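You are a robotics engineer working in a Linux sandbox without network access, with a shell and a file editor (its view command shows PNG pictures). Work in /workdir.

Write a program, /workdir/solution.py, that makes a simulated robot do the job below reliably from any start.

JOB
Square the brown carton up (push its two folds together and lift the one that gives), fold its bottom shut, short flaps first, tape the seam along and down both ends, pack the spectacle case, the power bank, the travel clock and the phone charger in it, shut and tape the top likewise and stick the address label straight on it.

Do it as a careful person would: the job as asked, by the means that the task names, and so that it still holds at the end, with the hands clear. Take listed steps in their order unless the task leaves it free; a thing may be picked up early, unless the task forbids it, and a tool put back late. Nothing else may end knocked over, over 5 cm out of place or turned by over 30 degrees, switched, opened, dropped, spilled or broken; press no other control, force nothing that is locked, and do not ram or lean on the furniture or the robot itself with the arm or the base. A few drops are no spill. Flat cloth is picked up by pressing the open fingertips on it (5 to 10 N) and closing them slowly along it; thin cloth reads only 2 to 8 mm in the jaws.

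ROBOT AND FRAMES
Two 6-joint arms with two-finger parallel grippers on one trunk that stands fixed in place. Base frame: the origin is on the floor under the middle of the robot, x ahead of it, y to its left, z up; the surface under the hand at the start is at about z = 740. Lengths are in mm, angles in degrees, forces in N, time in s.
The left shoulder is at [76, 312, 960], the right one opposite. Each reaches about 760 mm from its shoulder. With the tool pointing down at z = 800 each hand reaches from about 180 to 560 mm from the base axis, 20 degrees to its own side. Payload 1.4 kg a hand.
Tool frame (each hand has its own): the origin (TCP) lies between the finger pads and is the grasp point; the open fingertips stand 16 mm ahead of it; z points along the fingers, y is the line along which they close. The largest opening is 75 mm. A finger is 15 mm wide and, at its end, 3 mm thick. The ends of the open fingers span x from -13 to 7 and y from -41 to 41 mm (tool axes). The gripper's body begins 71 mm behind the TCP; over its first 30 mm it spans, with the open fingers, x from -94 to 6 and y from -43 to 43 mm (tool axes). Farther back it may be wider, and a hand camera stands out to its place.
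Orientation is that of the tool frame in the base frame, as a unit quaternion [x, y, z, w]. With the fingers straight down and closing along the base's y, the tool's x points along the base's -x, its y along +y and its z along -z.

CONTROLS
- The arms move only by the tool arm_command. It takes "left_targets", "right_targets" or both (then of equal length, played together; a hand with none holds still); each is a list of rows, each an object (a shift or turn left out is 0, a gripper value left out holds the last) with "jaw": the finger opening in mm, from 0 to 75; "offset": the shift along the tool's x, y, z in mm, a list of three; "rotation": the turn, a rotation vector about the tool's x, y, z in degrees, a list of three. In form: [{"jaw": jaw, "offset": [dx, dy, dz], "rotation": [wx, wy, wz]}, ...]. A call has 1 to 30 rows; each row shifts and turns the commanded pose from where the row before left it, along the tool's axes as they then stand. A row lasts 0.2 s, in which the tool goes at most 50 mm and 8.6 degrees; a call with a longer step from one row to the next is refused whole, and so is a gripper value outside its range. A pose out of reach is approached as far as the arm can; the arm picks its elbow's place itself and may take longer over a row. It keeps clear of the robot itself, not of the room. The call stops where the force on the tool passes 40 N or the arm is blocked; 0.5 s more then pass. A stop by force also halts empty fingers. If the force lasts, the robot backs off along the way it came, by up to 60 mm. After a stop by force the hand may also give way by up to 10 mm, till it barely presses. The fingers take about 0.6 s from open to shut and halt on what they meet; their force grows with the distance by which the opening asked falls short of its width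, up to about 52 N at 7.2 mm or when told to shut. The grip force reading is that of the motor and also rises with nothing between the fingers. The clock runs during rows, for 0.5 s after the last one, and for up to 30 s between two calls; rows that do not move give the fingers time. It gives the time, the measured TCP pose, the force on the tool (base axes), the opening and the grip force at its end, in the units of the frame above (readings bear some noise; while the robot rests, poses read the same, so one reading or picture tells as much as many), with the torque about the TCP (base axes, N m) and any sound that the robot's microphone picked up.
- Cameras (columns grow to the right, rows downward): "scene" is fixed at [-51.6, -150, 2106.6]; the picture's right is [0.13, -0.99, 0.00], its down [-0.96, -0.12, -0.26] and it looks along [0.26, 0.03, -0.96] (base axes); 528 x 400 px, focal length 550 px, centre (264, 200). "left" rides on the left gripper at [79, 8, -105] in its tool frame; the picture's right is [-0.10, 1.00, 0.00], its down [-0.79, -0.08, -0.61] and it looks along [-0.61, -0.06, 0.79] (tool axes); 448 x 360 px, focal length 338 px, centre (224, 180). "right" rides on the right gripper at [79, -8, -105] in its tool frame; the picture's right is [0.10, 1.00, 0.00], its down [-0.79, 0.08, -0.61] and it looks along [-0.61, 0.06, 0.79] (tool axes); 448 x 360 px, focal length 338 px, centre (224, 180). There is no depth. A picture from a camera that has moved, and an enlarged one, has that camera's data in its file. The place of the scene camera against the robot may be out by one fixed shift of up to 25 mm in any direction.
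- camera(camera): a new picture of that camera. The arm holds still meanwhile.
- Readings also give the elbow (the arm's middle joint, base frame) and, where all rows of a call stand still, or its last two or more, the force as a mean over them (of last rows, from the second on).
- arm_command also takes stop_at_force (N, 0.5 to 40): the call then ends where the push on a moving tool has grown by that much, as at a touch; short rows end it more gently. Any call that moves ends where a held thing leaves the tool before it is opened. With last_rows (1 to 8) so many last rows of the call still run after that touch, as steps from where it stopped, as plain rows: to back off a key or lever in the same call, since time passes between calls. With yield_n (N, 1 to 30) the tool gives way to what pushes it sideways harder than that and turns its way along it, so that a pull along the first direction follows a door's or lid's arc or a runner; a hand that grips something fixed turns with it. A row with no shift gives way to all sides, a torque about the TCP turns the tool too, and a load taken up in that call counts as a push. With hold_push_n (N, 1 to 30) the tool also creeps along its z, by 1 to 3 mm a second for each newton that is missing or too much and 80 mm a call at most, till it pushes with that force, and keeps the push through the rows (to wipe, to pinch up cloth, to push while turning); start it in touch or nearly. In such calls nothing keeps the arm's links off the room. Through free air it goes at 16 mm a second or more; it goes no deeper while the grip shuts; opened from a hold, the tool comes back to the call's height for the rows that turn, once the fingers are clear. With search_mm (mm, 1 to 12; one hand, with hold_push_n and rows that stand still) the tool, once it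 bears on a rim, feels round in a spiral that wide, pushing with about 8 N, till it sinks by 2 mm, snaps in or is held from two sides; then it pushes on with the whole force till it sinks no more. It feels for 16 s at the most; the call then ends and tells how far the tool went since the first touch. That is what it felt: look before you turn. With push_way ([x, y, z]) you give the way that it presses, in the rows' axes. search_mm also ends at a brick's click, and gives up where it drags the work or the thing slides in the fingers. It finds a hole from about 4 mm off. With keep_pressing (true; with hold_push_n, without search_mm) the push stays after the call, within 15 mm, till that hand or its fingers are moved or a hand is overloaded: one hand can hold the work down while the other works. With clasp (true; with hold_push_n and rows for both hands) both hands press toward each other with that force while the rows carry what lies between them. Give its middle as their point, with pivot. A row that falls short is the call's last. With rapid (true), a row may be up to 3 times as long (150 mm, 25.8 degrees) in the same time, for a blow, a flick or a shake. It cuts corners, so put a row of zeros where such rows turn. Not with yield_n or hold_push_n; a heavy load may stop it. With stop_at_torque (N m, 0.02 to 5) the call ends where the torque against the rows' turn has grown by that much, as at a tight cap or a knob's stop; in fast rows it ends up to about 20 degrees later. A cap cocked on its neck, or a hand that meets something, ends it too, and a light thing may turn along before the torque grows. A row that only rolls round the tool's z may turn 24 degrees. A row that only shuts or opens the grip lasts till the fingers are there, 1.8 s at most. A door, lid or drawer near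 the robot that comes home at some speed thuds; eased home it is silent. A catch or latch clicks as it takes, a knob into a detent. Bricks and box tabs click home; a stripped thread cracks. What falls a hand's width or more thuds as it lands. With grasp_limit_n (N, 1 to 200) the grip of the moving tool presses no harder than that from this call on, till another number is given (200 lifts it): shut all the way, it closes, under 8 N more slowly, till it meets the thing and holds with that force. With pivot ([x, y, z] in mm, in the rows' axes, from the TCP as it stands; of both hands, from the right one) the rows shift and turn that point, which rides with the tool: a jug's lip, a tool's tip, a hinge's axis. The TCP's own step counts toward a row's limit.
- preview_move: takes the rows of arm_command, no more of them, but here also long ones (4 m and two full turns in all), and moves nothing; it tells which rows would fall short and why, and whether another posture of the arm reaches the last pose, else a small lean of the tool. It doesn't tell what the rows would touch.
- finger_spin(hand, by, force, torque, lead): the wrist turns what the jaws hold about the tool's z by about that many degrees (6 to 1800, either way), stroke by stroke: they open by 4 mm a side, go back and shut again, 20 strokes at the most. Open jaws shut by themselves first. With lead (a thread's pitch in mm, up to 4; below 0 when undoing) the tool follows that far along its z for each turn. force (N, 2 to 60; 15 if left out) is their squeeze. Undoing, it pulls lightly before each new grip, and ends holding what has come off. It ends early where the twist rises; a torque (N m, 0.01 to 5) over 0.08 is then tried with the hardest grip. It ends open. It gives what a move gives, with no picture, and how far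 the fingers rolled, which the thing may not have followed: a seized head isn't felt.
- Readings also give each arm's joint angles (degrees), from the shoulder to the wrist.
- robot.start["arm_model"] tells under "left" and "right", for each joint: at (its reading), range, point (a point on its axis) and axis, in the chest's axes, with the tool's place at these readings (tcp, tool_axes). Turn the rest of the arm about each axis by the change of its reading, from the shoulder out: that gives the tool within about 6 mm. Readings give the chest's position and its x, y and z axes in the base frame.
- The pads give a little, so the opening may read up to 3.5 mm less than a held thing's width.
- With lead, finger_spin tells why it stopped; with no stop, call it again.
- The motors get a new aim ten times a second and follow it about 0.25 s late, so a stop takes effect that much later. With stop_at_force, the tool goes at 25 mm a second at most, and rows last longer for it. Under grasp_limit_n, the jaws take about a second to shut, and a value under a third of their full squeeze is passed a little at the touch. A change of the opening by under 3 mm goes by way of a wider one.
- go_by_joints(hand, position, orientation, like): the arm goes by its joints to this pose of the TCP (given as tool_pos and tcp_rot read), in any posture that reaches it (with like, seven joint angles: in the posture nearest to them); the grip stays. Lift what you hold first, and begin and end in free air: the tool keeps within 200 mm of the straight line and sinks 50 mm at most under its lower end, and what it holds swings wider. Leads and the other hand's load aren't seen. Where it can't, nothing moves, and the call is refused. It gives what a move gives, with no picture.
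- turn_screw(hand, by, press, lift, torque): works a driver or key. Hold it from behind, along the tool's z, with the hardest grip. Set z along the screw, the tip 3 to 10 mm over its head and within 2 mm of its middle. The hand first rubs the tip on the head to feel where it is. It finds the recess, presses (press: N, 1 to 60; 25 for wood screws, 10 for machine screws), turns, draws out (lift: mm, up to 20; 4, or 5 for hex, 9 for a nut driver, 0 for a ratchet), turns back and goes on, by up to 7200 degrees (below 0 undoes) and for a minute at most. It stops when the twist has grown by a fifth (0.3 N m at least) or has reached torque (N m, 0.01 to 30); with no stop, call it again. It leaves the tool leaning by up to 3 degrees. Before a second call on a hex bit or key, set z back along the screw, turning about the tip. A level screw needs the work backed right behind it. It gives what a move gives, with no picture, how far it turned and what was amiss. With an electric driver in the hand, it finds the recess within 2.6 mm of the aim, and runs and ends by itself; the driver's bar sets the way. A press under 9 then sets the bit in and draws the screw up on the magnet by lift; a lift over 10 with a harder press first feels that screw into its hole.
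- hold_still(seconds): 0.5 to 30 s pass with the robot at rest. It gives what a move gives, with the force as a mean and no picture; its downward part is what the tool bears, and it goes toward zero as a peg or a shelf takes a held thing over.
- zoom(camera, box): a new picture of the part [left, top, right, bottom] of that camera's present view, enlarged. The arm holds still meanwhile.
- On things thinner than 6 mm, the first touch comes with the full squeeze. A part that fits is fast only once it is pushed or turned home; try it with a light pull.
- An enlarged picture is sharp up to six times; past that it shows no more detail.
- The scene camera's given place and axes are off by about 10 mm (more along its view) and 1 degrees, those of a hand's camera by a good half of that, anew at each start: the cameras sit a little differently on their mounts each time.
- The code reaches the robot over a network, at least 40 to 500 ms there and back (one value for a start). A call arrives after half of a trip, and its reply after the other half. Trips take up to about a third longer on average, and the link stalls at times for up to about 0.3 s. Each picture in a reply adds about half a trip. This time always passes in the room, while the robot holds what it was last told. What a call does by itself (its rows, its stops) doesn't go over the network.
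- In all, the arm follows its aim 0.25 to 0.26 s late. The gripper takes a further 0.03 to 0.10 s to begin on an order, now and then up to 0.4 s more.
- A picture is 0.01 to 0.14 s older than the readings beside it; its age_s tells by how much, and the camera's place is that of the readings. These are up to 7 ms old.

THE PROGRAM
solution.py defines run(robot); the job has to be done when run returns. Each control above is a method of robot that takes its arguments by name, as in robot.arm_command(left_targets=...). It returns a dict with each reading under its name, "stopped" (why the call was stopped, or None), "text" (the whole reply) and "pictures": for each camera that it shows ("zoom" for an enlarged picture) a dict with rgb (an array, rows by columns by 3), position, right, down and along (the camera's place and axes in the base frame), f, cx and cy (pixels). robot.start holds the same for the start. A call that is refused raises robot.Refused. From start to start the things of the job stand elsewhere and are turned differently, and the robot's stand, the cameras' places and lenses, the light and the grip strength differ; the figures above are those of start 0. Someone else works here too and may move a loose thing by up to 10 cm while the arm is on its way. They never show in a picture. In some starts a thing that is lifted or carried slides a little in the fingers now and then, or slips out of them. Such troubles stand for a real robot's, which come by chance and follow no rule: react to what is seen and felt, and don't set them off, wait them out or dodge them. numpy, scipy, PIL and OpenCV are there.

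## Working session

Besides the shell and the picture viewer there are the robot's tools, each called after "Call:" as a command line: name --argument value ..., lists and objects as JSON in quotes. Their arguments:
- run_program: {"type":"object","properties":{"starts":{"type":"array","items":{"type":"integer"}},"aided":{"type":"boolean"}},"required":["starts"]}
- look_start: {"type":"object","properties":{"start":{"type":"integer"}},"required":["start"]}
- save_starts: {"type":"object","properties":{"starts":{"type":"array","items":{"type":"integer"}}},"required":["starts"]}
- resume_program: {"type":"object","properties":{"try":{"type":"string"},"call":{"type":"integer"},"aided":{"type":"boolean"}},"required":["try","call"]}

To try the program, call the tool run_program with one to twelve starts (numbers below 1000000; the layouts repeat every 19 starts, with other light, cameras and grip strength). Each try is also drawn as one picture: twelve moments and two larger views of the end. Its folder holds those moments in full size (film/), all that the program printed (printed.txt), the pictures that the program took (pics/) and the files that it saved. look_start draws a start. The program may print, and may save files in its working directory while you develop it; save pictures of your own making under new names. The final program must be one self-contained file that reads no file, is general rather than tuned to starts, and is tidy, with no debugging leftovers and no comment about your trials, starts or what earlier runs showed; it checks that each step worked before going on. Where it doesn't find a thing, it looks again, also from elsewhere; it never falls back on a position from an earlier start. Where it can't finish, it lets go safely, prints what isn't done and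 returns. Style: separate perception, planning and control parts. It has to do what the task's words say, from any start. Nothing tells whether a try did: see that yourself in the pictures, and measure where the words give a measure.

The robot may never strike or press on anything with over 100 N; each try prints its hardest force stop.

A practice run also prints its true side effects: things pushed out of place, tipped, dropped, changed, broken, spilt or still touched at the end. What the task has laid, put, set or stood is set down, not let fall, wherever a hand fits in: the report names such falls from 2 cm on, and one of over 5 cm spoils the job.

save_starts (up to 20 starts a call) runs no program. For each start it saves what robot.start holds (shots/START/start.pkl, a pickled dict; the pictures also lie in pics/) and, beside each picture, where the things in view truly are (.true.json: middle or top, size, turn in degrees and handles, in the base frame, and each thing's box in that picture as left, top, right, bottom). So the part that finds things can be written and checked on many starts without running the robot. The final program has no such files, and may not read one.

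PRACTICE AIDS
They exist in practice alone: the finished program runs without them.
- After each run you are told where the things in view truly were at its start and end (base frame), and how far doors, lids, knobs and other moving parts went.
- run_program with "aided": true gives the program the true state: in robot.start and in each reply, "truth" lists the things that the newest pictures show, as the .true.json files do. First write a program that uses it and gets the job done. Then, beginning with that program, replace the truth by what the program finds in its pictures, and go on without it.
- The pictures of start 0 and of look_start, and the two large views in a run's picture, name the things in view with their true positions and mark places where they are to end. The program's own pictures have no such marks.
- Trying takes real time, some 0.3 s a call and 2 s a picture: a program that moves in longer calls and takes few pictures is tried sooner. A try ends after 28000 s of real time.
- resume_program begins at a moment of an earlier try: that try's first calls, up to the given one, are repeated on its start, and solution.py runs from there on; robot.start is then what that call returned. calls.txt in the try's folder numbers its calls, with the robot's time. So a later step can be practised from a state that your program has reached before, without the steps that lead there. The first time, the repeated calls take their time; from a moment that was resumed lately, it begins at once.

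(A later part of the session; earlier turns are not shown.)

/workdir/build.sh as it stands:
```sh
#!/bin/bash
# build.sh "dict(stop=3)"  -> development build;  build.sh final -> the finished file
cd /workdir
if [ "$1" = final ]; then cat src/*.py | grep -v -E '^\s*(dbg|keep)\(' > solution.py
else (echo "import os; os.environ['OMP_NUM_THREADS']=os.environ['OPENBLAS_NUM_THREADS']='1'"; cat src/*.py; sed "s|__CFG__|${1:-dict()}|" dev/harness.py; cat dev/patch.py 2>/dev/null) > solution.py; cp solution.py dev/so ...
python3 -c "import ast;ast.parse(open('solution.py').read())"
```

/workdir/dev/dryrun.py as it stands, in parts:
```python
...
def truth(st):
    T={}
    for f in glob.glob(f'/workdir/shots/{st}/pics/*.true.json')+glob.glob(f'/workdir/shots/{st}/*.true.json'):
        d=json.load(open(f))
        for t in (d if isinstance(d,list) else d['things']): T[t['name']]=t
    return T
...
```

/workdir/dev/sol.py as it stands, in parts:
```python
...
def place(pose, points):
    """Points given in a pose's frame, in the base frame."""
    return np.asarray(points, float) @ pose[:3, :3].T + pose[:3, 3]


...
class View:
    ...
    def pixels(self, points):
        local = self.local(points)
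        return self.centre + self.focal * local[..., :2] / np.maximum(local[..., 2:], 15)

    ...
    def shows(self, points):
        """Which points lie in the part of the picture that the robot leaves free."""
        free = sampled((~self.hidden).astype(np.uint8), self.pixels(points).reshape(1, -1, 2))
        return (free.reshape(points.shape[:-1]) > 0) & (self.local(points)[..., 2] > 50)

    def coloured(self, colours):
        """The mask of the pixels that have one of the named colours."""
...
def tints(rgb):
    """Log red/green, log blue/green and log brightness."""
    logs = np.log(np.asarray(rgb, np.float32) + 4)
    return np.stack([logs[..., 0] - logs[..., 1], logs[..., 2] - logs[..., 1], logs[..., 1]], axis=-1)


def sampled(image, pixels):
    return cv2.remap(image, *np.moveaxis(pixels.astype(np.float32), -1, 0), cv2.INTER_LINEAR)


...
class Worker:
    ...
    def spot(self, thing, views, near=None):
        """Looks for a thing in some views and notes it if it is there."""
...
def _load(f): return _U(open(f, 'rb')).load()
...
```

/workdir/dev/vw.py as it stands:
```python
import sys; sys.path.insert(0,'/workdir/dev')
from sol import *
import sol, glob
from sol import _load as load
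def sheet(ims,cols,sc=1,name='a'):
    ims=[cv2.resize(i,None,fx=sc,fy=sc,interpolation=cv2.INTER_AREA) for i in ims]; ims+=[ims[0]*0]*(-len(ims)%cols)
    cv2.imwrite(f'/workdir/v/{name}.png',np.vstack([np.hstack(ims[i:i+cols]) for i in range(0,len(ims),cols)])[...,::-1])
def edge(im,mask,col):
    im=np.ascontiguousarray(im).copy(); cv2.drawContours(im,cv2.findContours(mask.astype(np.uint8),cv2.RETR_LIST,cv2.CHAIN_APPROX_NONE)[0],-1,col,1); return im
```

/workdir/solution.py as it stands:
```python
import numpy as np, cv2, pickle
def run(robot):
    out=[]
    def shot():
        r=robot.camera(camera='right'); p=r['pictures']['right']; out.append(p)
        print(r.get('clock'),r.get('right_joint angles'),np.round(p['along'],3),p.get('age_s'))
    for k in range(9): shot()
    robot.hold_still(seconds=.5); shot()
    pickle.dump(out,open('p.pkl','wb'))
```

```bash
cd /workdir && cat src/55_movements.py; cat dev/g dev/py dev/exp.sh dev/ed.py; nproc
```

```text
UP = vec(0, 0, 1)


def tip_aim(frame, point, attitude, jaw=None, force=(0, 0, 0)):
    """An aim with the fingertips at a point. The point, the attitude and the force are given in a frame."""
    return Aim(frame @ shift(*point) @ attitude @ shift(*-TIP), jaw, along(frame, *force))


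def aside(side):
    """Where a hand is out of the way, up and out to its own side."""
    return Aim(shift(270, 380 * side, 1020) @ ry(-15) @ DOWN, 0)


def shortfall(value, wanted):
    """A cost for a clearance in mm that is less than wanted."""
    return max(wanted - value, 0) ** 2 / 12


def item_grip(item, quarters, tilt=0.0, roll=0.0, offset=0.0):
    """The tool's pose in an item's frame for a grip across it, with the fingertips just clear of the table."""
    return rz(90 * quarters) @ shift(offset, 0, 21.5 + item.size[2] / 10 + 0.45 * abs(roll)) @ rx(roll) @ ry(tilt) @ DOWN


class Squaring:
    """The left fingertips stop the flat carton's left fold while the right ones lift the other and carry it over."""

    FOLD = (LENGTH + WIDTH) / 2

    def __init__(self, carton, x, left_tilt, left_late_tilt, left_lean, right_tilt, right_lean):
        self.frame = on_table(carton.x, carton.y, carton.yaw) @ shift(x)
        self.left_tilts, self.left_lean = (left_tilt, left_late_tilt), left_lean
        self.right_attitude = rx(right_tilt) @ ry(right_lean) @ DOWN
        self.left_fold = self.FOLD

    def left(self, out=0.0, up=0.0, force=(0, 0, 0), angle=0.0):
        late = np.interp(angle, (35, 60), (0, 1))
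        attitude = rx(-np.interp(late, (0, 1), self.left_tilts)) @ ry(self.left_lean) @ DOWN
        return tip_aim(self.frame, (0, self.left_fold + out, up + 2 * late), attitude, 0, force)

    def right(self, out=0.0, up=0.0, force=(0, 0, 0), angle=0.0):
        point = (0, self.left_fold - LENGTH - WIDTH * cos(angle) - out, WIDTH * sin(angle) + up)
        return tip_aim(self.frame, point, self.right_attitude, 0, force)

    @staticmethod
    def diagonal(angle):
        """The way from the right fold to the left one."""
        return unit(vec(0, LENGTH + WIDTH * cos(angle), -WIDTH * sin(angle)))


class Tumble:
    """Both hands clasp the carton's end walls, turn it over by an angle, away from the robot, and set it down."""

    JAW, CLASP = 62.0, 7.0
    TILTS = {1: 57.0, -1: 53.0}         # any steeper, and the hands' bodies would meet the walls
    SETTINGS = dict(middle=(-20, 20), short_by=(0, 7), x=(0, 12), z=(0, 12), turning_x=(0, 25))

    def __init__(self, before, after, angle, middle, short_by, x, z, turning_x):
        self.before, self.after, self.angle, self.turning_x = before, after, angle, after.x + turning_x
        self.sweep = max(angle - abs(short_by), 0)      # the carton tips the rest of the way as it is set down
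        self.first, self.spot = middle - self.sweep / 2, (x, z)
        self.corners = place(inv(shift(*before.pose[:3, 3]) @ rz(before.yaw)), np.vstack(before.solids()))
        self.edge = self.corners[place(ry(45), self.corners)[:, 2].argmin()]

    def frame(self, station):
        """The level frame in the carton's middle, placed as if the carton rolled home over its lower edge."""
        x, y, yaw, angle, lift = station
        ahead = (place(ry(self.angle), self.edge) - place(ry(max(angle, self.angle - 30)), self.edge))[0]
        return on_table(x, y, yaw) @ shift(ahead * (angle > 0), 0, lift - place(ry(angle), self.corners)[:, 2].min())

    def aim(self, side, station, out=0.0, up=0.0, clasp=0.0):
        angle = station[3]
        point = place(ry(angle), (self.spot[0], side * (LENGTH / 2 + CARD + 2 + out), self.spot[1])) + up * UP
        attitude = ry(self.first + min(angle, self.sweep)) @ rx(-side * self.TILTS[side]) @ rz(-90) @ DOWN
        return tip_aim(self.frame(station), point, attitude, self.JAW, (0, -side * clasp, 0.08 * clasp))

    def stations(self):
        """Place, angle turned and height over the table, from the clasp to the setting down."""
        a, b = self.before, self.after
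        turning = [(self.turning_x, b.y, b.yaw, angle, 22) for angle in np.linspace(0.1, 1, 6) * self.sweep]
        return [(a.x, a.y, a.yaw, 0, 0), (a.x, a.y, a.yaw, 0, 28), *turning,
                (b.x, b.y, b.yaw, self.sweep, 14), (b.x, b.y, b.yaw, self.sweep, 0), (b.x, b.y, b.yaw, self.angle, -1)]

    def swept(self):
        """The places that the carton's corners pass."""
        return np.vstack([place(self.frame(station) @ ry(station[3]), self.corners) for station in self.stations()[2:]])

    def approach(self, side):
        return [self.aim(side, self.stations()[0], *away) for away in ((45, 35), (22, 0), (0, 0))]

    def carry(self, side):
        return [self.aim(side, station, clasp=self.CLASP) for station in self.stations()]

    def leave(self, side):
        return [self.aim(side, self.stations()[-1], *away) for away in ((0, 2), (22, 5), (45, 25))]


class Folding:
    """Each hand's shut fingers fold one of two opposite flaps in, so that their pushes cancel."""

    REACH = 54.0        # from the crease to the fingertips
    FLAPS, STAGES, RESTING = {}, (), 0.0

    def __init__(self, carton, **settings):
        self.carton, self.settings = carton, settings

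    def stance(self, side, angle):
        """The fingertips' shift along the crease and the tool's attitude, in the carton's axes."""
        raise NotImplementedError

    def aim(self, side, angle, force=0.0, off=0.0):
        flap = inv(self.carton.pose) @ self.carton.flap(self.FLAPS[side], angle)
        aside, attitude = self.stance(side, angle)
        return tip_aim(self.carton.pose, place(flap, (4 + off, 0, self.REACH)) + aside, attitude, 0, along(flap, -force))

    def approach(self, side):
        return self.aim(side, self.STAGES[0][0], off=10).moved(35 * UP)

    def outline(self, side):
        return [self.approach(side)] + [self.aim(side, *stage) for stage in self.STAGES]

    def leave(self, side):
        back = [self.aim(side, angle) for angle, _ in self.STAGES[-2::-1] if angle > self.RESTING - 45]
        return back + [back[-1].moved(35 * UP)]

    def folded_to(self, angle):
        return replace(self.carton, flaps=tuple(angle if which in self.FLAPS.values() else before
                                                for which, before in enumerate(self.carton.flaps)))

    def penalty(self):
        """A cost for coming close to the carton with more than the fingers' ends."""
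        gaps = {side: [] for side in self.FLAPS}
        for angle, _ in self.STAGES[::-3]:
            boxes = self.folded_to(angle).flap_boxes()
            for side in self.FLAPS:
                spheres = hand_spheres(side, 0)[6:]
                centres = place(self.aim(side, angle).pose, spheres[:, :3])
                gaps[side] += [(box.distance(centres) - spheres[:, 3]).min() for box in boxes]
        return sum(shortfall(min(own), 6) for own in gaps.values())


class ShortFolding(Folding):
    FLAPS, RESTING = {1: LEFT, -1: RIGHT}, 88.0
    STAGES = ((-25, 0), (0, 0), (25, 1.5), (50, 3), (75, 4), (100, 4), (120, 4), (138, 4), (154, 4))    # angle, force
    SETTINGS = dict(x=(-25, 12), left_lean=(-5, 8), right_lean=(-5, 8), left_tilt=(10, 5), right_tilt=(8, 5))

    def stance(self, side, angle):
        hand = 'left' if side > 0 else 'right'
        tilt = np.interp(angle, (0, 100, 154), (35, 26, self.settings[hand + '_tilt']))
        return (self.settings['x'], 0, 0), rx(-side * tilt) @ ry(self.settings[hand + '_lean']) @ DOWN


class LongFolding(Folding):
    FLAPS, RESTING = {1: NEAR, -1: FAR}, 52.0
    STAGES = ((-18, 0), (0, 0), (12, 4), (28, 7), (48, 7.3), (68, 6.6), (84, 7), (91, 10))
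    SETTINGS = dict(y=(0, 15), left_tilt=(42, 8), left_lean=(-18, 4), first_tilt=(48, 10), last_tilt=(42, 8),
                    first_lean=(17, 4), last_lean=(12, 8))

    def stance(self, side, angle):
        """The hands lean away from their flaps, so that the fingertips touch first."""
        chosen = self.settings
        tilt, lean = chosen['left_tilt'], chosen['left_lean']
        if side < 0:
            tilt = np.interp(angle, (12, 84), (chosen['first_tilt'], chosen['last_tilt']))
            lean = np.interp(angle, (0, 20), (chosen['first_lean'], chosen['last_lean']))
        lean *= np.interp(angle, (-18, 0), (0.2 + 0.2 * side, 1))
        return (0, chosen['y'], 0), ry(lean) @ rx(-side * tilt) @ rz(-90 * side) @ DOWN


def holding_down(carton, tilt):
    """The left hand's way down onto the half shut long flaps, near the left end of the seam."""
    return [tip_aim(carton.top, (0, 85, height), rx(-tilt) @ rz(-90) @ DOWN, jaw, -force * UP)
            for height, jaw, force in ((85, 72, 0), (38, 72, 0), (22, 60, 7), (8, 44, 13), (1, 36, 18))]


def gun_grip(tilt, turned=False):
    """The tool's pose in the gun's frame for a grip on the handle. Turned, the fingers' narrow side faces the roll."""
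    x, z = (-195, Gun.MIDDLE - 7) if turned else (-208 - 0.6 * max(tilt, 0), Gun.MIDDLE - 2)
    return shift(x, 30.8, z) @ rz(2.2 + 180 * turned) @ ry(tilt) @ DOWN


class Taping:
    """The roller's way up the right wall, along the seam and down the left wall.

    The soft arm cannot press on an edge without slipping off it, so the roller rounds each edge as its push fades.
    """

    SETTINGS = dict(tilt=(4, 5), last_lean=(82, 6), x=(-55, 8), y=(10, 35), yaw=(-68, 25), pitch=(-30, 12), roll=(25, 35))
    GRIP = gun_grip(4, turned=True)
    UPRIGHT = ry(90) @ rx(180)          # the gun with its roller down and the roll to the right
    EDGE = LENGTH / 2 + CARD
    WALL, TOP, LOW = EDGE + Gun.ROLLER_RADIUS, Gun.ROLLER_RADIUS, -48.0     # places of the roller's axis

    def __init__(self, carton, tilt, last_lean, x, y, yaw, pitch, roll):
        self.frame, self.grip, self.last_lean = carton.top, gun_grip(tilt, turned=True), last_lean
        self.pinned_at, self.pinning_attitude = (x, y), rz(yaw) @ ry(pitch) @ rz(roll) @ DOWN

    def aim(self, y, z, lean, along_seam=0.0, down=0.0):
        gun = self.frame @ shift(0, y, z) @ rx(-lean) @ self.UPRIGHT @ shift(*-Gun.ROLLER)
        roller = tuple(place(inv(self.grip), Gun.ROLLER))
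        return Aim(gun @ self.grip, None, along(self.frame, 0, along_seam, -down), roller)

    def approach(self):
        return [self.aim(-self.WALL - off, self.LOW, -35) for off in (70, 12)]

    def up_the_wall(self):
        return [self.aim(-self.WALL, z, -35, push)
                for z, push in ((self.LOW, 0), (self.LOW, 4.5), (-34, 4.5), (-15, 4.5), (-5, 3), (-2, 0.5))]

    def onto_the_top(self):
        return [self.aim(2 - self.WALL, self.TOP + 2, -22), self.aim(9 - self.EDGE, self.TOP + 6, -12)]

    def first_half(self):
        """As far as is needed for the strip to keep the flaps shut."""
        return [self.aim(y, self.TOP, lean, 0.6, 5.5) for y, lean in ((15 - self.EDGE, -12), (25, -15))]

    def second_half(self):
        return [self.aim(self.EDGE - 22, self.TOP, 50, down=5.5)]

    def off_the_top(self):
        return [self.aim(self.EDGE - 9, self.TOP, 55, down=3), self.aim(self.EDGE - 3, self.TOP, 76),
                self.aim(self.WALL + 1, -5, self.last_lean), self.aim(self.WALL + 1, -16, self.last_lean)]

    def down_the_wall(self):
        return [self.aim(self.WALL, z, self.last_lean, -4.5) for z in (-19, -38, self.LOW - 8)]

    def parting(self):
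        """Draws the gun off the left wall till the tape parts."""
        return [self.aim(self.WALL + off, self.LOW - 8, lean)
                for off, lean in ((4, self.last_lean), (12, 60), (50, 40), (100, 20), (125, 10))]

    def pinning(self):
        """The left fingertips' way, over the right arm, down onto the near flap, to keep the carton from sliding."""
        return [tip_aim(self.frame, (*self.pinned_at, up), self.pinning_attitude, 0, -force * UP)
                for up, force in ((35, 0), (2, 0), (0, 13))]


@dataclass
class Slot:
    """An item's place in the carton, and how the hand has to grip it and lean to fit in with it."""
    place: tuple
    offset: float
    tilt: float = 0.0
    roll: float = 0.0


class Packing:
    """The right hand's way into the open carton with an item. The slots are clear of the short flaps' swing."""

    FLOOR = 2 * CARD + 0.6
    SLOTS = {'spectacle case': Slot((27, 0, 0), 7, roll=10), 'power bank': Slot((-19, -43, 0), -28, -6),
             'travel clock': Slot((-19, 41, 0), 15, 12), 'phone charger': Slot((-18, -15, 23), -7)}

    def __init__(self, carton, item, yaw):
        slot = self.SLOTS[item.name]
        self.grip, self.yaw = item_grip(item, 0, slot.tilt, 0, slot.offset), yaw
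        self.frame = on_table(carton.x, carton.y, carton.yaw) @ shift(z=self.FLOOR)
        self.pose = self.frame @ shift(*slot.place) @ rz(yaw - 90)
        self.held = self.pose @ shift(z=0.4 * item.size[1] * sin(slot.roll)) @ rx(slot.roll)
        self.inward = along(self.frame, -14 * np.sign(slot.place[0]), 8 - slot.tilt)
        self.heights = vec(LONG_WALL + FLAP + 18, 75, 48) - slot.place[2]

    def aim(self, up, off_the_walls=False):
        return Aim(self.held @ self.grip, at=(0, 0, 0)).moved(up * UP + off_the_walls * self.inward)

    def way_in(self):
        return [self.aim(up, off) for up, off in zip(self.heights, (True, True, False))]

    def making_room(self):
        """The shut fingers' way to slide the spectacle case up to the far wall, where the open hand does not fit."""
        return [tip_aim(self.frame, (x, -3, z), ry(-7) @ rz(self.yaw - 90) @ DOWN, 0)
                for x, z in ((10, 56), (-14, 52), (-14, 17), (20, 17), (8, 20), (8, 70))]


class Labelling:
    """The left hand takes the label by its free edge and lays it, drooping end first, beside the seam."""

    SETTINGS = dict(pitch=(27, 3), skew=(0, 12), roll=(0, 6), y=(0, 15))

    def __init__(self, feeder, carton, flip, pitch, skew, roll, y):
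        self.edge = feeder.pose @ shift(-Feeder.LABEL[0] / 2, 0, Feeder.LABEL[2])
        self.target = carton.top @ shift(-28, y) @ rz(-90)
        self.attitude, self.roll = ry(pitch) @ rz(skew) @ ry(90) @ rz(90 * flip), roll

    def to_feeder(self):
        return [Aim(self.edge @ shift(x, 0, z) @ self.attitude @ rz(self.roll), 40) for x, z in ((-55, 22), (-1, 7))]

    def from_feeder(self):
        return [Aim(self.edge @ shift(x, 0, z) @ self.attitude @ rz(self.roll)) for x, z in ((-22, 13), (-75, 25), (-95, 95))]

    def load(self):
        drooping = [(reach, y, -0.7 * reach) for reach in (25, 55, 85) for y in (-22, 22)]
        return Load(np.column_stack([place(inv(self.attitude), drooping), np.full(len(drooping), 16)]))

    def laying(self):
        return [Aim(self.target @ shift(x, 0, z) @ self.attitude)
                for x, z in ((-39, 110), (-39, 78), (-55, 51), (-65, 34), (-67, 21))]

    def leaving(self):
        return [Aim(self.target @ shift(x, 0, z) @ self.attitude) for x, z in ((-85, 20), (-105, 24), (-115, 55))]

    def pressing(self, x, y, tilt, lean):
        """The right fingertips' way down onto a point of the label."""
        attitude = rz(90) @ rx(tilt) @ ry(lean) @ DOWN
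        return [tip_aim(self.target, (x, y, up), attitude, 0, -force * UP) for up, force in ((30, 0), (2, 0), (0, 9))]


#!/bin/bash
# g RUN START [pattern] [width]: short log
grep -E "${3:-!!|^# }" /workdir/runs/$1_start$2/log.txt | sed -E 's/ (bw|rw|lbf|rbf):[0-9]+\??//g; s/\[ +/[/g; s/  +/ /g; s/np.float64//g' | grep -vE '!! heard: [a-z, ]*$|STEP|DONE|Traceback' | cut -c1-${4:-170}
#!/bin/bash
# py < script : runs a script with the development helpers
cd /workdir; (echo "import sys; sys.path.insert(0,'/workdir/dev'); from st import *"; cat) > /tmp/_s$$.py; python3 /tmp/_s$$.py "$@"
#!/bin/bash
# exp.sh "cfg" < patch : one-off development build with a patch
cd /workdir; ./build.sh "$1"; cat >> solution.py
import glob,sys
def rep(old,new,n=1):
    hits=[(f,open(f).read()) for f in sorted(glob.glob('/workdir/src/*.py'))]; hits=[(f,s) for f,s in hits if old in s]
    c=sum(s.count(old) for f,s in hits)
    if c==0 or (n and c!=n): print('!!! %d hits for: %s'%(c,old[:70])); return
    for f,s in hits: open(f,'w').write(s.replace(old,new))
def fn(name,new):
    """replace a whole def/class (found by its first words) by new text"""
    import re
    for f in sorted(glob.glob('/workdir/src/*.py')):
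        L=open(f).read().split('\n')
        for i,l in enumerate(L):
            if re.match(r'\s*(def|class) '+re.escape(name)+r'\b',l):
                ind=len(l)-len(l.lstrip()); j=i+1
                while j<len(L) and (not L[j].strip() or len(L[j])-len(L[j].lstrip())>ind): j+=1
                while not L[j-1].strip(): j-=1
                open(f,'w').write('\n'.join(L[:i]+(new.strip('\n').split('\n') if new else [])+L[j+(0 if new else 1+(ind==0)):])); return
    print('!!! no',name)
2
```

```bash
cd /workdir && cat dev/st.py dev/t_survey.py; ls runs/*/k_*survey.pkl
```

```text
import sys; sys.path.insert(0,'/workdir/dev')
from vw import *
def state(run,k):
    job,first,n,truth=sol._load(f'/workdir/runs/{run}/state_{k}.pkl'); sol._H.truth=truth; sol._H.log=sys.stdout; return job
def views_of(run,limit=999):
    st=int(run.split('start')[1]); fs=sorted(f for f in glob.glob(f'/workdir/runs/{run}/pics/*.json') if 'true' not in f and 'scene' not in f)
    class R: pass
    r=R(); r.start=pickle.load(open(f'/workdir/shots/{st}/start.pkl','rb')); job=Job(r); V=[]
    for f in fs[2:2+limit]:
        j=json.load(open(f)); h=job.left if 'left' in f else job.right
        p=dict(j,rgb=cv2.imread(f[:-4]+'png')[...,::-1]); h.read=joints_for(h.side,facing(p['position'],p['along'],p['right'])@inv(h.mount))
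        V.append(View(p,h,job.planner.other(h))); V[-1].file=f; V[-1].age=j.get('age_s')
    return job,V
import glob
sol._H.log=sys.stdout
seen={}
for f in sorted(glob.glob('runs/*/k_*survey.pkl')): seen[f.split('start')[1].split('/')[0]]=f
for s,f in seen.items():
    (views,leaf),truth=sol._load(f)
    for v in views: v._kinds=None
    sol._H.truth=truth; o=[]
    try:
      tb=TableTop(views,leaf.pose[0,3]+20); done=[]
      for th in (Feeder(),Gun(),*goods()):
        behind=[leaf.corners()]*('red' not in th.colours)
        if 'white' in th.colours: behind+=[b.corners() for t in done for b in t.boxes()]
        p,q=find_thing(th,views,behind,tb.may_hold); th.pose=p
        if 'gun' not in th.name: done.append(th)
        o.append('%.2f %s'%(q,vs_truth(th,p).split('err')[-1]))
    except Exception as e: o.append(repr(e))
    print(s,' | '.join(o))
runs/051_start9/k_0058_survey.pkl
runs/052_start0/k_0058_survey.pkl
runs/052_start9/k_0058_survey.pkl
runs/056_start0/k_0058_survey.pkl
runs/056_start12/k_0057_survey.pkl
runs/056_start5/k_0059_survey.pkl
runs/056_start9/k_0059_survey.pkl
runs/057_start0/k_0058_survey.pkl
runs/057_start9/k_0057_survey.pkl
runs/058_start0/k_0057_survey.pkl
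runs/058_start9/k_0057_survey.pkl
runs/090_start0/k_0056_survey.pkl
runs/090_start12/k_0055_survey.pkl
runs/090_start16/k_0057_survey.pkl
```

```bash
cd /workdir && cat dev/vw.py | head -40; dev/py <<'EOF'
(views,leaf),truth=sol._load('runs/090_start16/k_0057_survey.pkl')
ims=[]
pal=np.array([(200,190,160),(160,110,50),(130,130,130),(255,255,255),(255,150,0),(255,0,0),(130,0,60),(0,0,255),(0,200,0),(80,40,20),(0,0,0)],np.uint8)
for v in views[:8:2]:
    v.coloured(('red',)); ims+= [np.vstack([v.rgb, pal[v._kinds]])]
cv2.imwrite('v/a.png',np.hstack(ims)[...,::-1])
for k,t in truth.items():
    if 'now' not in t: print(k,np.round(t['centre']),round(t['yaw']))
EOF
```

```text
import sys; sys.path.insert(0,'/workdir/dev')
from sol import *
import sol, glob
from sol import _load as load
def sheet(ims,cols,sc=1,name='a'):
    ims=[cv2.resize(i,None,fx=sc,fy=sc,interpolation=cv2.INTER_AREA) for i in ims]; ims+=[ims[0]*0]*(-len(ims)%cols)
    cv2.imwrite(f'/workdir/v/{name}.png',np.vstack([np.hstack(ims[i:i+cols]) for i in range(0,len(ims),cols)])[...,::-1])
def edge(im,mask,col):
    im=np.ascontiguousarray(im).copy(); cv2.drawContours(im,cv2.findContours(mask.astype(np.uint8),cv2.RETR_LIST,cv2.CHAIN_APPROX_NONE)[0],-1,col,1); return im
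spectacle case [288. 232. 757.] 174Traceback (most recent call last):
  File "/tmp/_s12492.py", line 9, in <module>
    if 'now' not in t: print(k,np.round(t['centre']),round(t['yaw']))
                                        ~^^^^^^^^^^
KeyError: 'centre'
```

View /workdir/v/a.png

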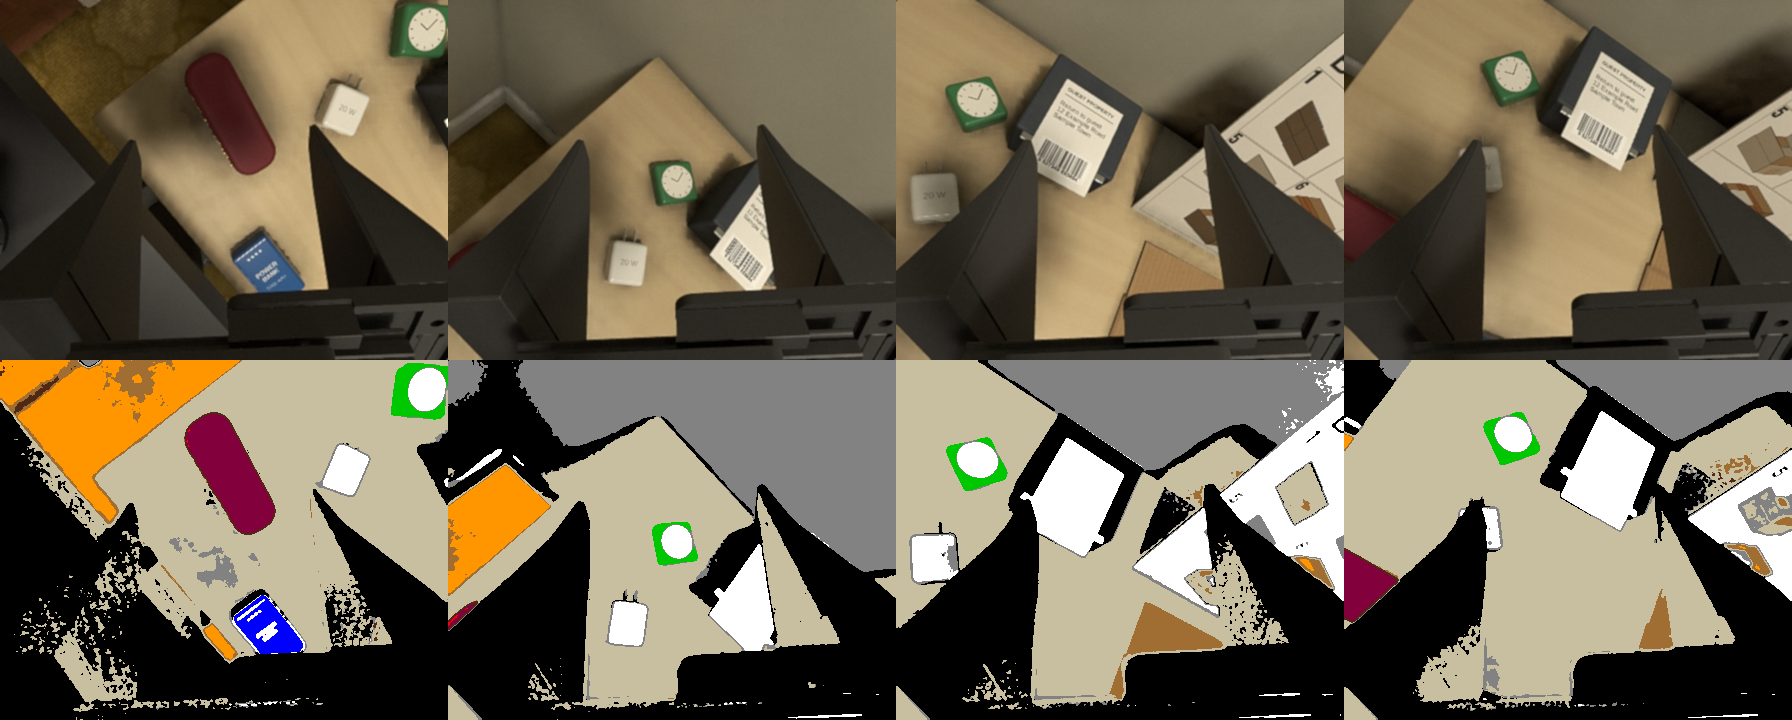

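```bash
cd /workdir && dev/g 090 16 'spot|cal' | head -20; ls runs/090_start16/k_*; dev/py <<'EOF'
ims=[]
pal=np.array([(200,190,160),(160,110,50),(130,130,130),(255,255,255),(255,150,0),(255,0,0),(130,0,60),(0,0,255),(0,200,0),(80,40,20),(0,0,0)],np.uint8)
for f in sorted(glob.glob('runs/090_start16/k_*spot.pkl'))[1:5]:
    (thing,views,behind,pose),truth=sol._load(f)
    v=views[0]; v.coloured(('red',)); ims+= [np.vstack([edge(v.rgb,v.hidden,(255,0,0)), pal[v._kinds]])]
cv2.imwrite('v/a.png',np.hstack(ims)[...,::-1])
EOF
```

```text
# 41 cal 5637 0.29 [546.8 -176.9 880.8] [165.6 288.2 2. ] [-9.3 0.1 3.6] {name=carton leaflet centre=[568.0, -260.0, 883.0] size=[420.0, 145.0, 287.0] yaw=-90.0 tilt=0 fo
# 57 spot address label 0.6 225,74/-75 err -285.2,3.5/-74.7
# 57 spot tape gun 0.9 376,-591/4 err -2.0,2.1/-1.1
# 57 spot spectacle case 0.9 285,227/-95 err -3.3,-4.9/0.7
# 57 spot power bank 0.3 212,65/-86 err -4.5,14.2/3.0
# 57 spot travel clock 0.8 510,179/-36 err -1.2,-2.4/0.9
# 57 spot phone charger 0.9 391,157/34 err -9.9,-8.5/-0.0
# 72 spot power bank 0.0 none
# 87 spot power bank 0.0 none
# 103 spot power bank 0.6 215,45/-88 err -0.6,-6.1/0.7
# 107 spot tape gun 1.0 376,-591/3 err -2.1,1.6/-1.8
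# 110 spot tape gun 1.0 374,-591/2 err -4.3,1.6/-2.9
runs/090_start16/k_0057_spot.pkl
runs/090_start16/k_0057_survey.pkl
runs/090_start16/k_0072_spot.pkl
runs/090_start16/k_0087_spot.pkl
runs/090_start16/k_0103_spot.pkl
runs/090_start16/k_0107_spot.pkl
runs/090_start16/k_0110_spot.pkl
runs/090_start16/k_0122_carton.pkl
```

View /workdir/v/a.png

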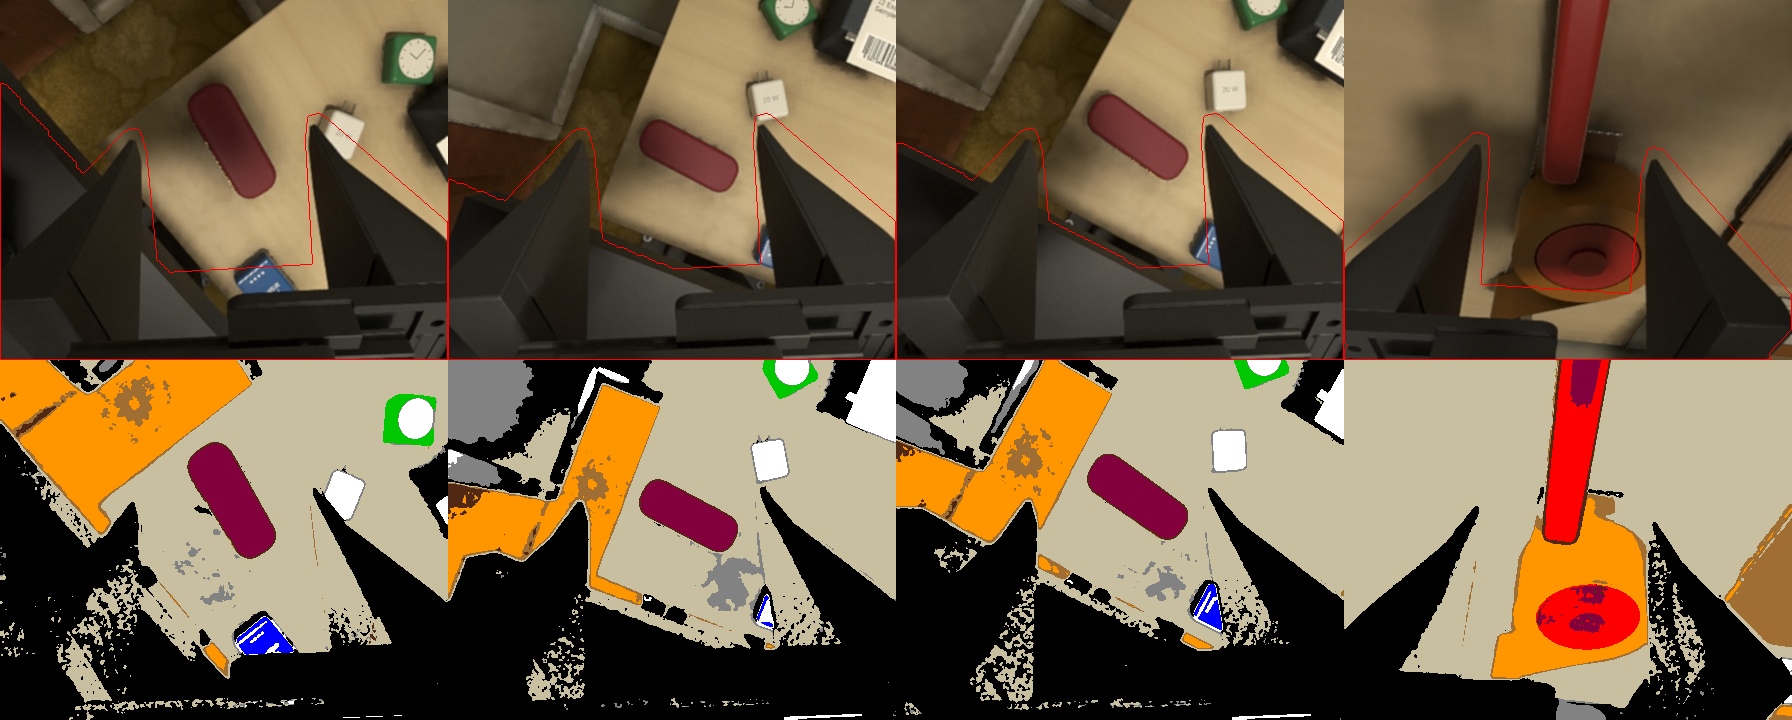

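```bash
cd /workdir && dev/py <<'EOF'
ims=[]
pal=np.array([(200,190,160),(160,110,50),(130,130,130),(255,255,255),(255,150,0),(255,0,0),(130,0,60),(0,0,255),(0,200,0),(80,40,20),(0,0,0)],np.uint8)
(views,leaf),truth=sol._load('runs/090_start16/k_0057_survey.pkl')
for v in (views[8],views[1]):
    v.coloured(('red',)); ims+= [edge(v.rgb,v.hidden,(255,0,0)), pal[v._kinds]]
cv2.imwrite('v/a.png',np.hstack(ims)[...,::-1])
for f in ['runs/090_start16/k_0057_survey.pkl','runs/090_start0/k_0056_survey.pkl']:
    (views,leaf),truth=sol._load(f)
    for x in range(660,160,-40):
        print(x,''.join(str(sum(v.shows(np.array([[x,y,TABLE+15.]]))[0] for v in views)) for y in range(420,-720,-20)))
v=views[8]
(views,leaf),truth=sol._load('runs/090_start16/k_0057_survey.pkl')
for v in views:
    p=v.pixels(np.array([[216,51,763.]]))[0].astype(int)
    if v.shows(np.array([[216,51,763.]]))[0]: print(p, np.round(tints(v.rgb[p[1]-8:p[1]+8,p[0]-8:p[0]+8].reshape(-1,3).min(0))-v.arm.table_tint,2).tolist())
EOF
```

```text
660 001111111112223223333333333222333332221111112222222111100
620 011111111222333323333333333323333332211111122333332110000
580 111111122333333333333322244544433333211111123333332222221
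540 111111133333433333443333334443343333211111233333322222222
500 111122223344444333354443334444344333222222333333222222222
460 111122112444444444445444344333244433222222333343222222211
420 111112112234455433335444543322223332111002222222211111111
380 011111222333441222222433322222212222111122222222111111111
340 000112223332231122222223322222223221111233222222111111010
300 000012222332222221111122221111111111112111112222211111110
260 001111112222221122222122222111111111112111111111221111100
220 011111111222211112211222222211111111121111110001111110000
180 111111100022111111112221111100001111101111110000001100000
660 112333333323334444444344332222111111111112211100111111111
620 122333333334444444444344333222231111111111221111121111111
580 011122222223333333332343333343322111111111232222222222211
540 122233333333333333334433444444222221111222223222222222211
500 122233333332244433344344444443332222211122222322222222111
460 111122222233333345444344444533333222332232222222222222111
420 011111112233233465554444443344433323311223333332222221111
380 000011222244345555544444433222432211112222222211122211111
340 111222223333444444344444332221222222222222211111222211111
300 111111122223312222111112122111122122233211111122222111111
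260 111111222222221111111112111111111111111121111111110000000
220 111111112222221111111111111111111111111101111111100000000
180 111100021112221111111111111111100011112111111111100000000
[181 219] [-0.14000000059604645, 0.28999999165534973, -0.23999999463558197]
```

View /workdir/v/a.png

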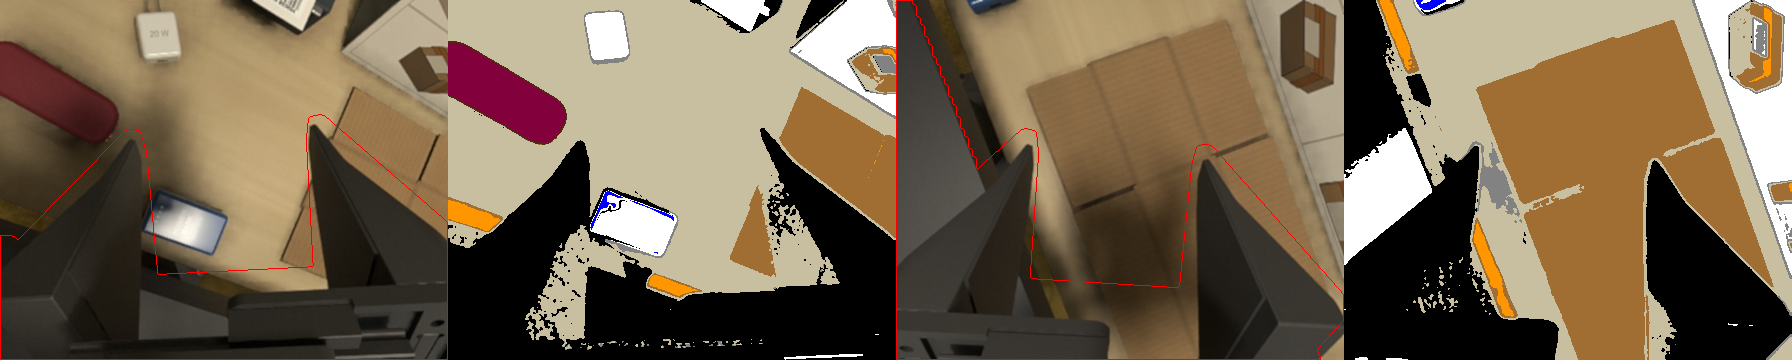

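```bash
cd /workdir && ls runs/083_start9/k_* runs/082_start9/k_* | tr '\n' ' '; grep -ho '!! .*' runs/*/log.txt | grep -v '^!! heard' | sed -E 's/[0-9.]+/N/g' | cut -c1-200 | sort | uniq -c | sort -rn | head -12; dev/py <<'EOF'
ims=[]
pal=np.array([(200,190,160),(160,110,50),(130,130,130),(255,255,255),(255,150,0),(255,0,0),(130,0,60),(0,0,255),(0,200,0),(80,40,20),(0,0,0)],np.uint8)
fs=sorted(glob.glob('runs/083_start9/k_*carton.pkl'))[-1:]+sorted(glob.glob('runs/082_start9/k_04[01]*carton.pkl'))[:1]
for f in fs:
    (e,views,l,found),truth=sol._load(f)
    for v in views[:2]:
        v.coloured(('red',)); ims+= [np.vstack([v.rgb, pal[v._kinds]])]
cv2.imwrite('v/a.png',np.hstack(ims)[...,::-1])
EOF
```

```text
runs/082_start9/k_0376_spot.pkl runs/082_start9/k_0381_spot.pkl runs/082_start9/k_0392_spot.pkl runs/082_start9/k_0398_spot.pkl runs/082_start9/k_0409_carton.pkl runs/082_start9/k_0425_carton.pkl runs/082_start9/k_0442_carton.pkl runs/082_start9/k_0450_carton.pkl runs/083_start9/k_0454_spot.pkl runs/083_start9/k_0458_spot.pkl runs/083_start9/k_0468_gun.pkl runs/083_start9/k_0491_carton.pkl runs/083_start9/k_0494_spot.pkl runs/083_start9/k_0517_carton.pkl runs/083_start9/k_0520_spot.pkl runs/083_start9/k_0528_spot.pkl       7 !! right hand out of reach, approached as far as the arm can: row N (row N: the arm would meet the robot's body; short by N mm and N degrees)
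      5 !! left hand out of reach, approached as far as the arm can: row N (row N: the arm would meet the other arm; short by N mm and N degrees)
      3 !! the right forearm leant on something, up to N N
      3 !! left hand out of reach, approached as far as the arm can: row N (row N: the arm would meet the robot's body; short by N mm and N degrees)
      2 !! stopped in row N (left hand): the force on the tool passed its limit at N N (the readings are from after the stop); the commanded pose is now the measured one
      2 !! stopped in row N (left hand): the arm was blocked (hand on something outside); the commanded pose is now the measured one
      2 !! ' + ex if ex else '', file=_HNlog, flush=True)
      1 !! the right forearm leant on something, up to N N | heard: thud, thud
      1 !! the left forearm leant on something, up to N N
      1 !! right hand out of reach, approached as far as the arm can: row N (row N: the arm would meet the other arm; short by N mm and N degrees)
```

View /workdir/v/a.png

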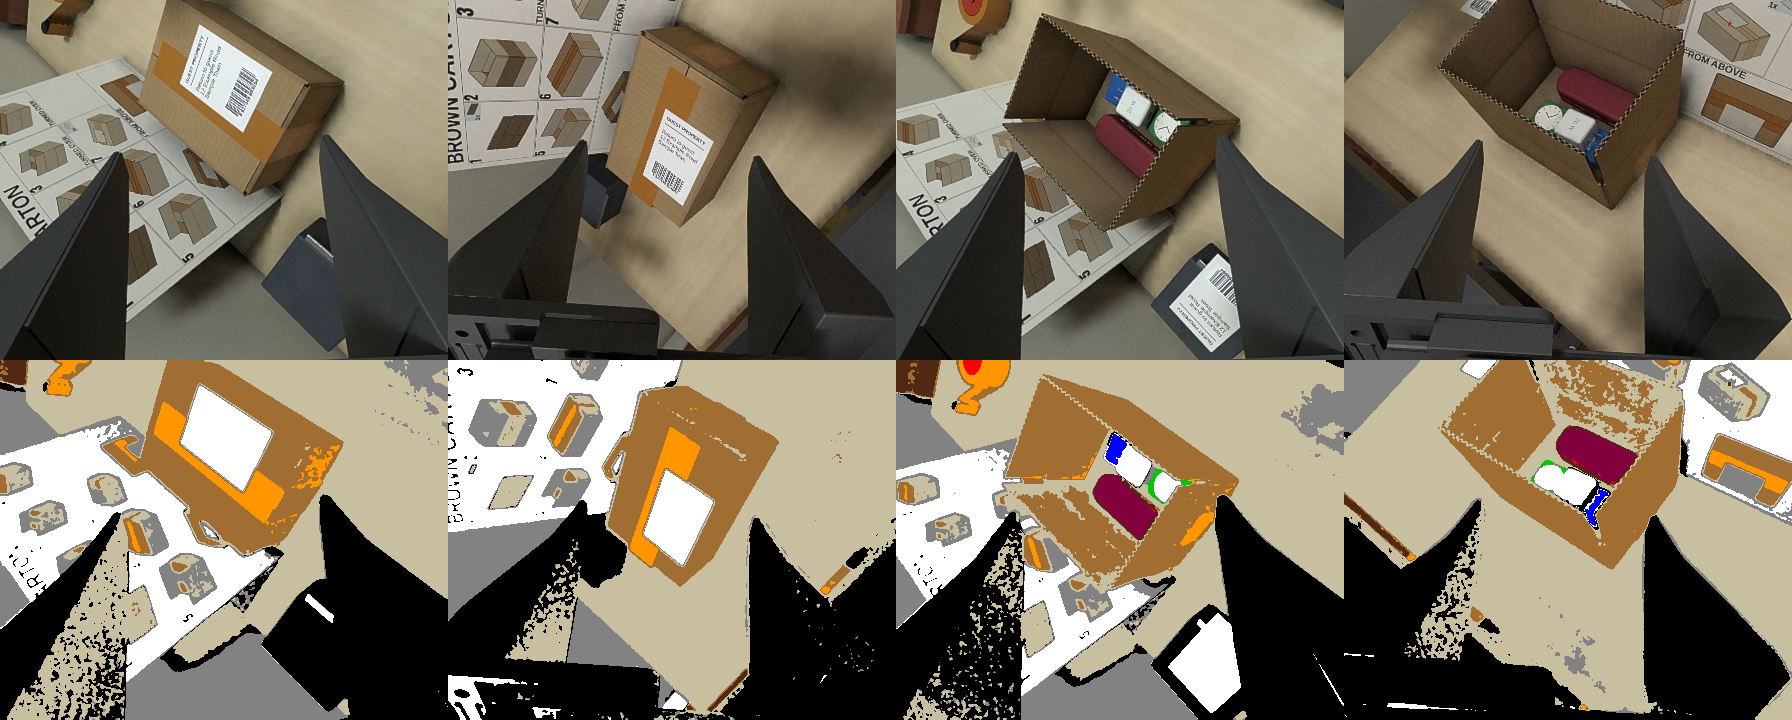

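```bash
cd /workdir && ls runs/089_start9/ runs/089_start9/pics | tr '\n' ' '; dev/py <<'EOF'
ims=[]
for f in sorted(glob.glob('runs/089_start9/k_*carton.pkl'))[-1:]+sorted(glob.glob('runs/083_start9/k_*carton.pkl'))[:1]:
    (e,views,l,found),truth=sol._load(f)
    for v in views[:2]:
        g=np.stack(np.meshgrid(np.arange(90,-90,-.5),np.arange(150,-150,-.5),0,indexing='ij'),-1)[:,:,0]
        over=np.maximum(np.abs(g[...,1])-113.4,0); g[...,1]=np.clip(g[...,1],-113.4,113.4); g[...,2]=-over*2
        ims.append(sampled(v.rgb,v.pixels(place(found.top,g))))
sheet(ims,2)
EOF
```

```text
runs/089_start9/: calls.txt film film.png log.txt pics printed.txt solution.py state_1.pkl z_left.png z_right.png  runs/089_start9/pics: 667_left.json 667_left.png 668_right.json 668_right.png 669_left.json 669_left.png 670_zoom.json 670_zoom.png 671_right.json 671_right.png 672_zoom.json 672_zoom.png 
```

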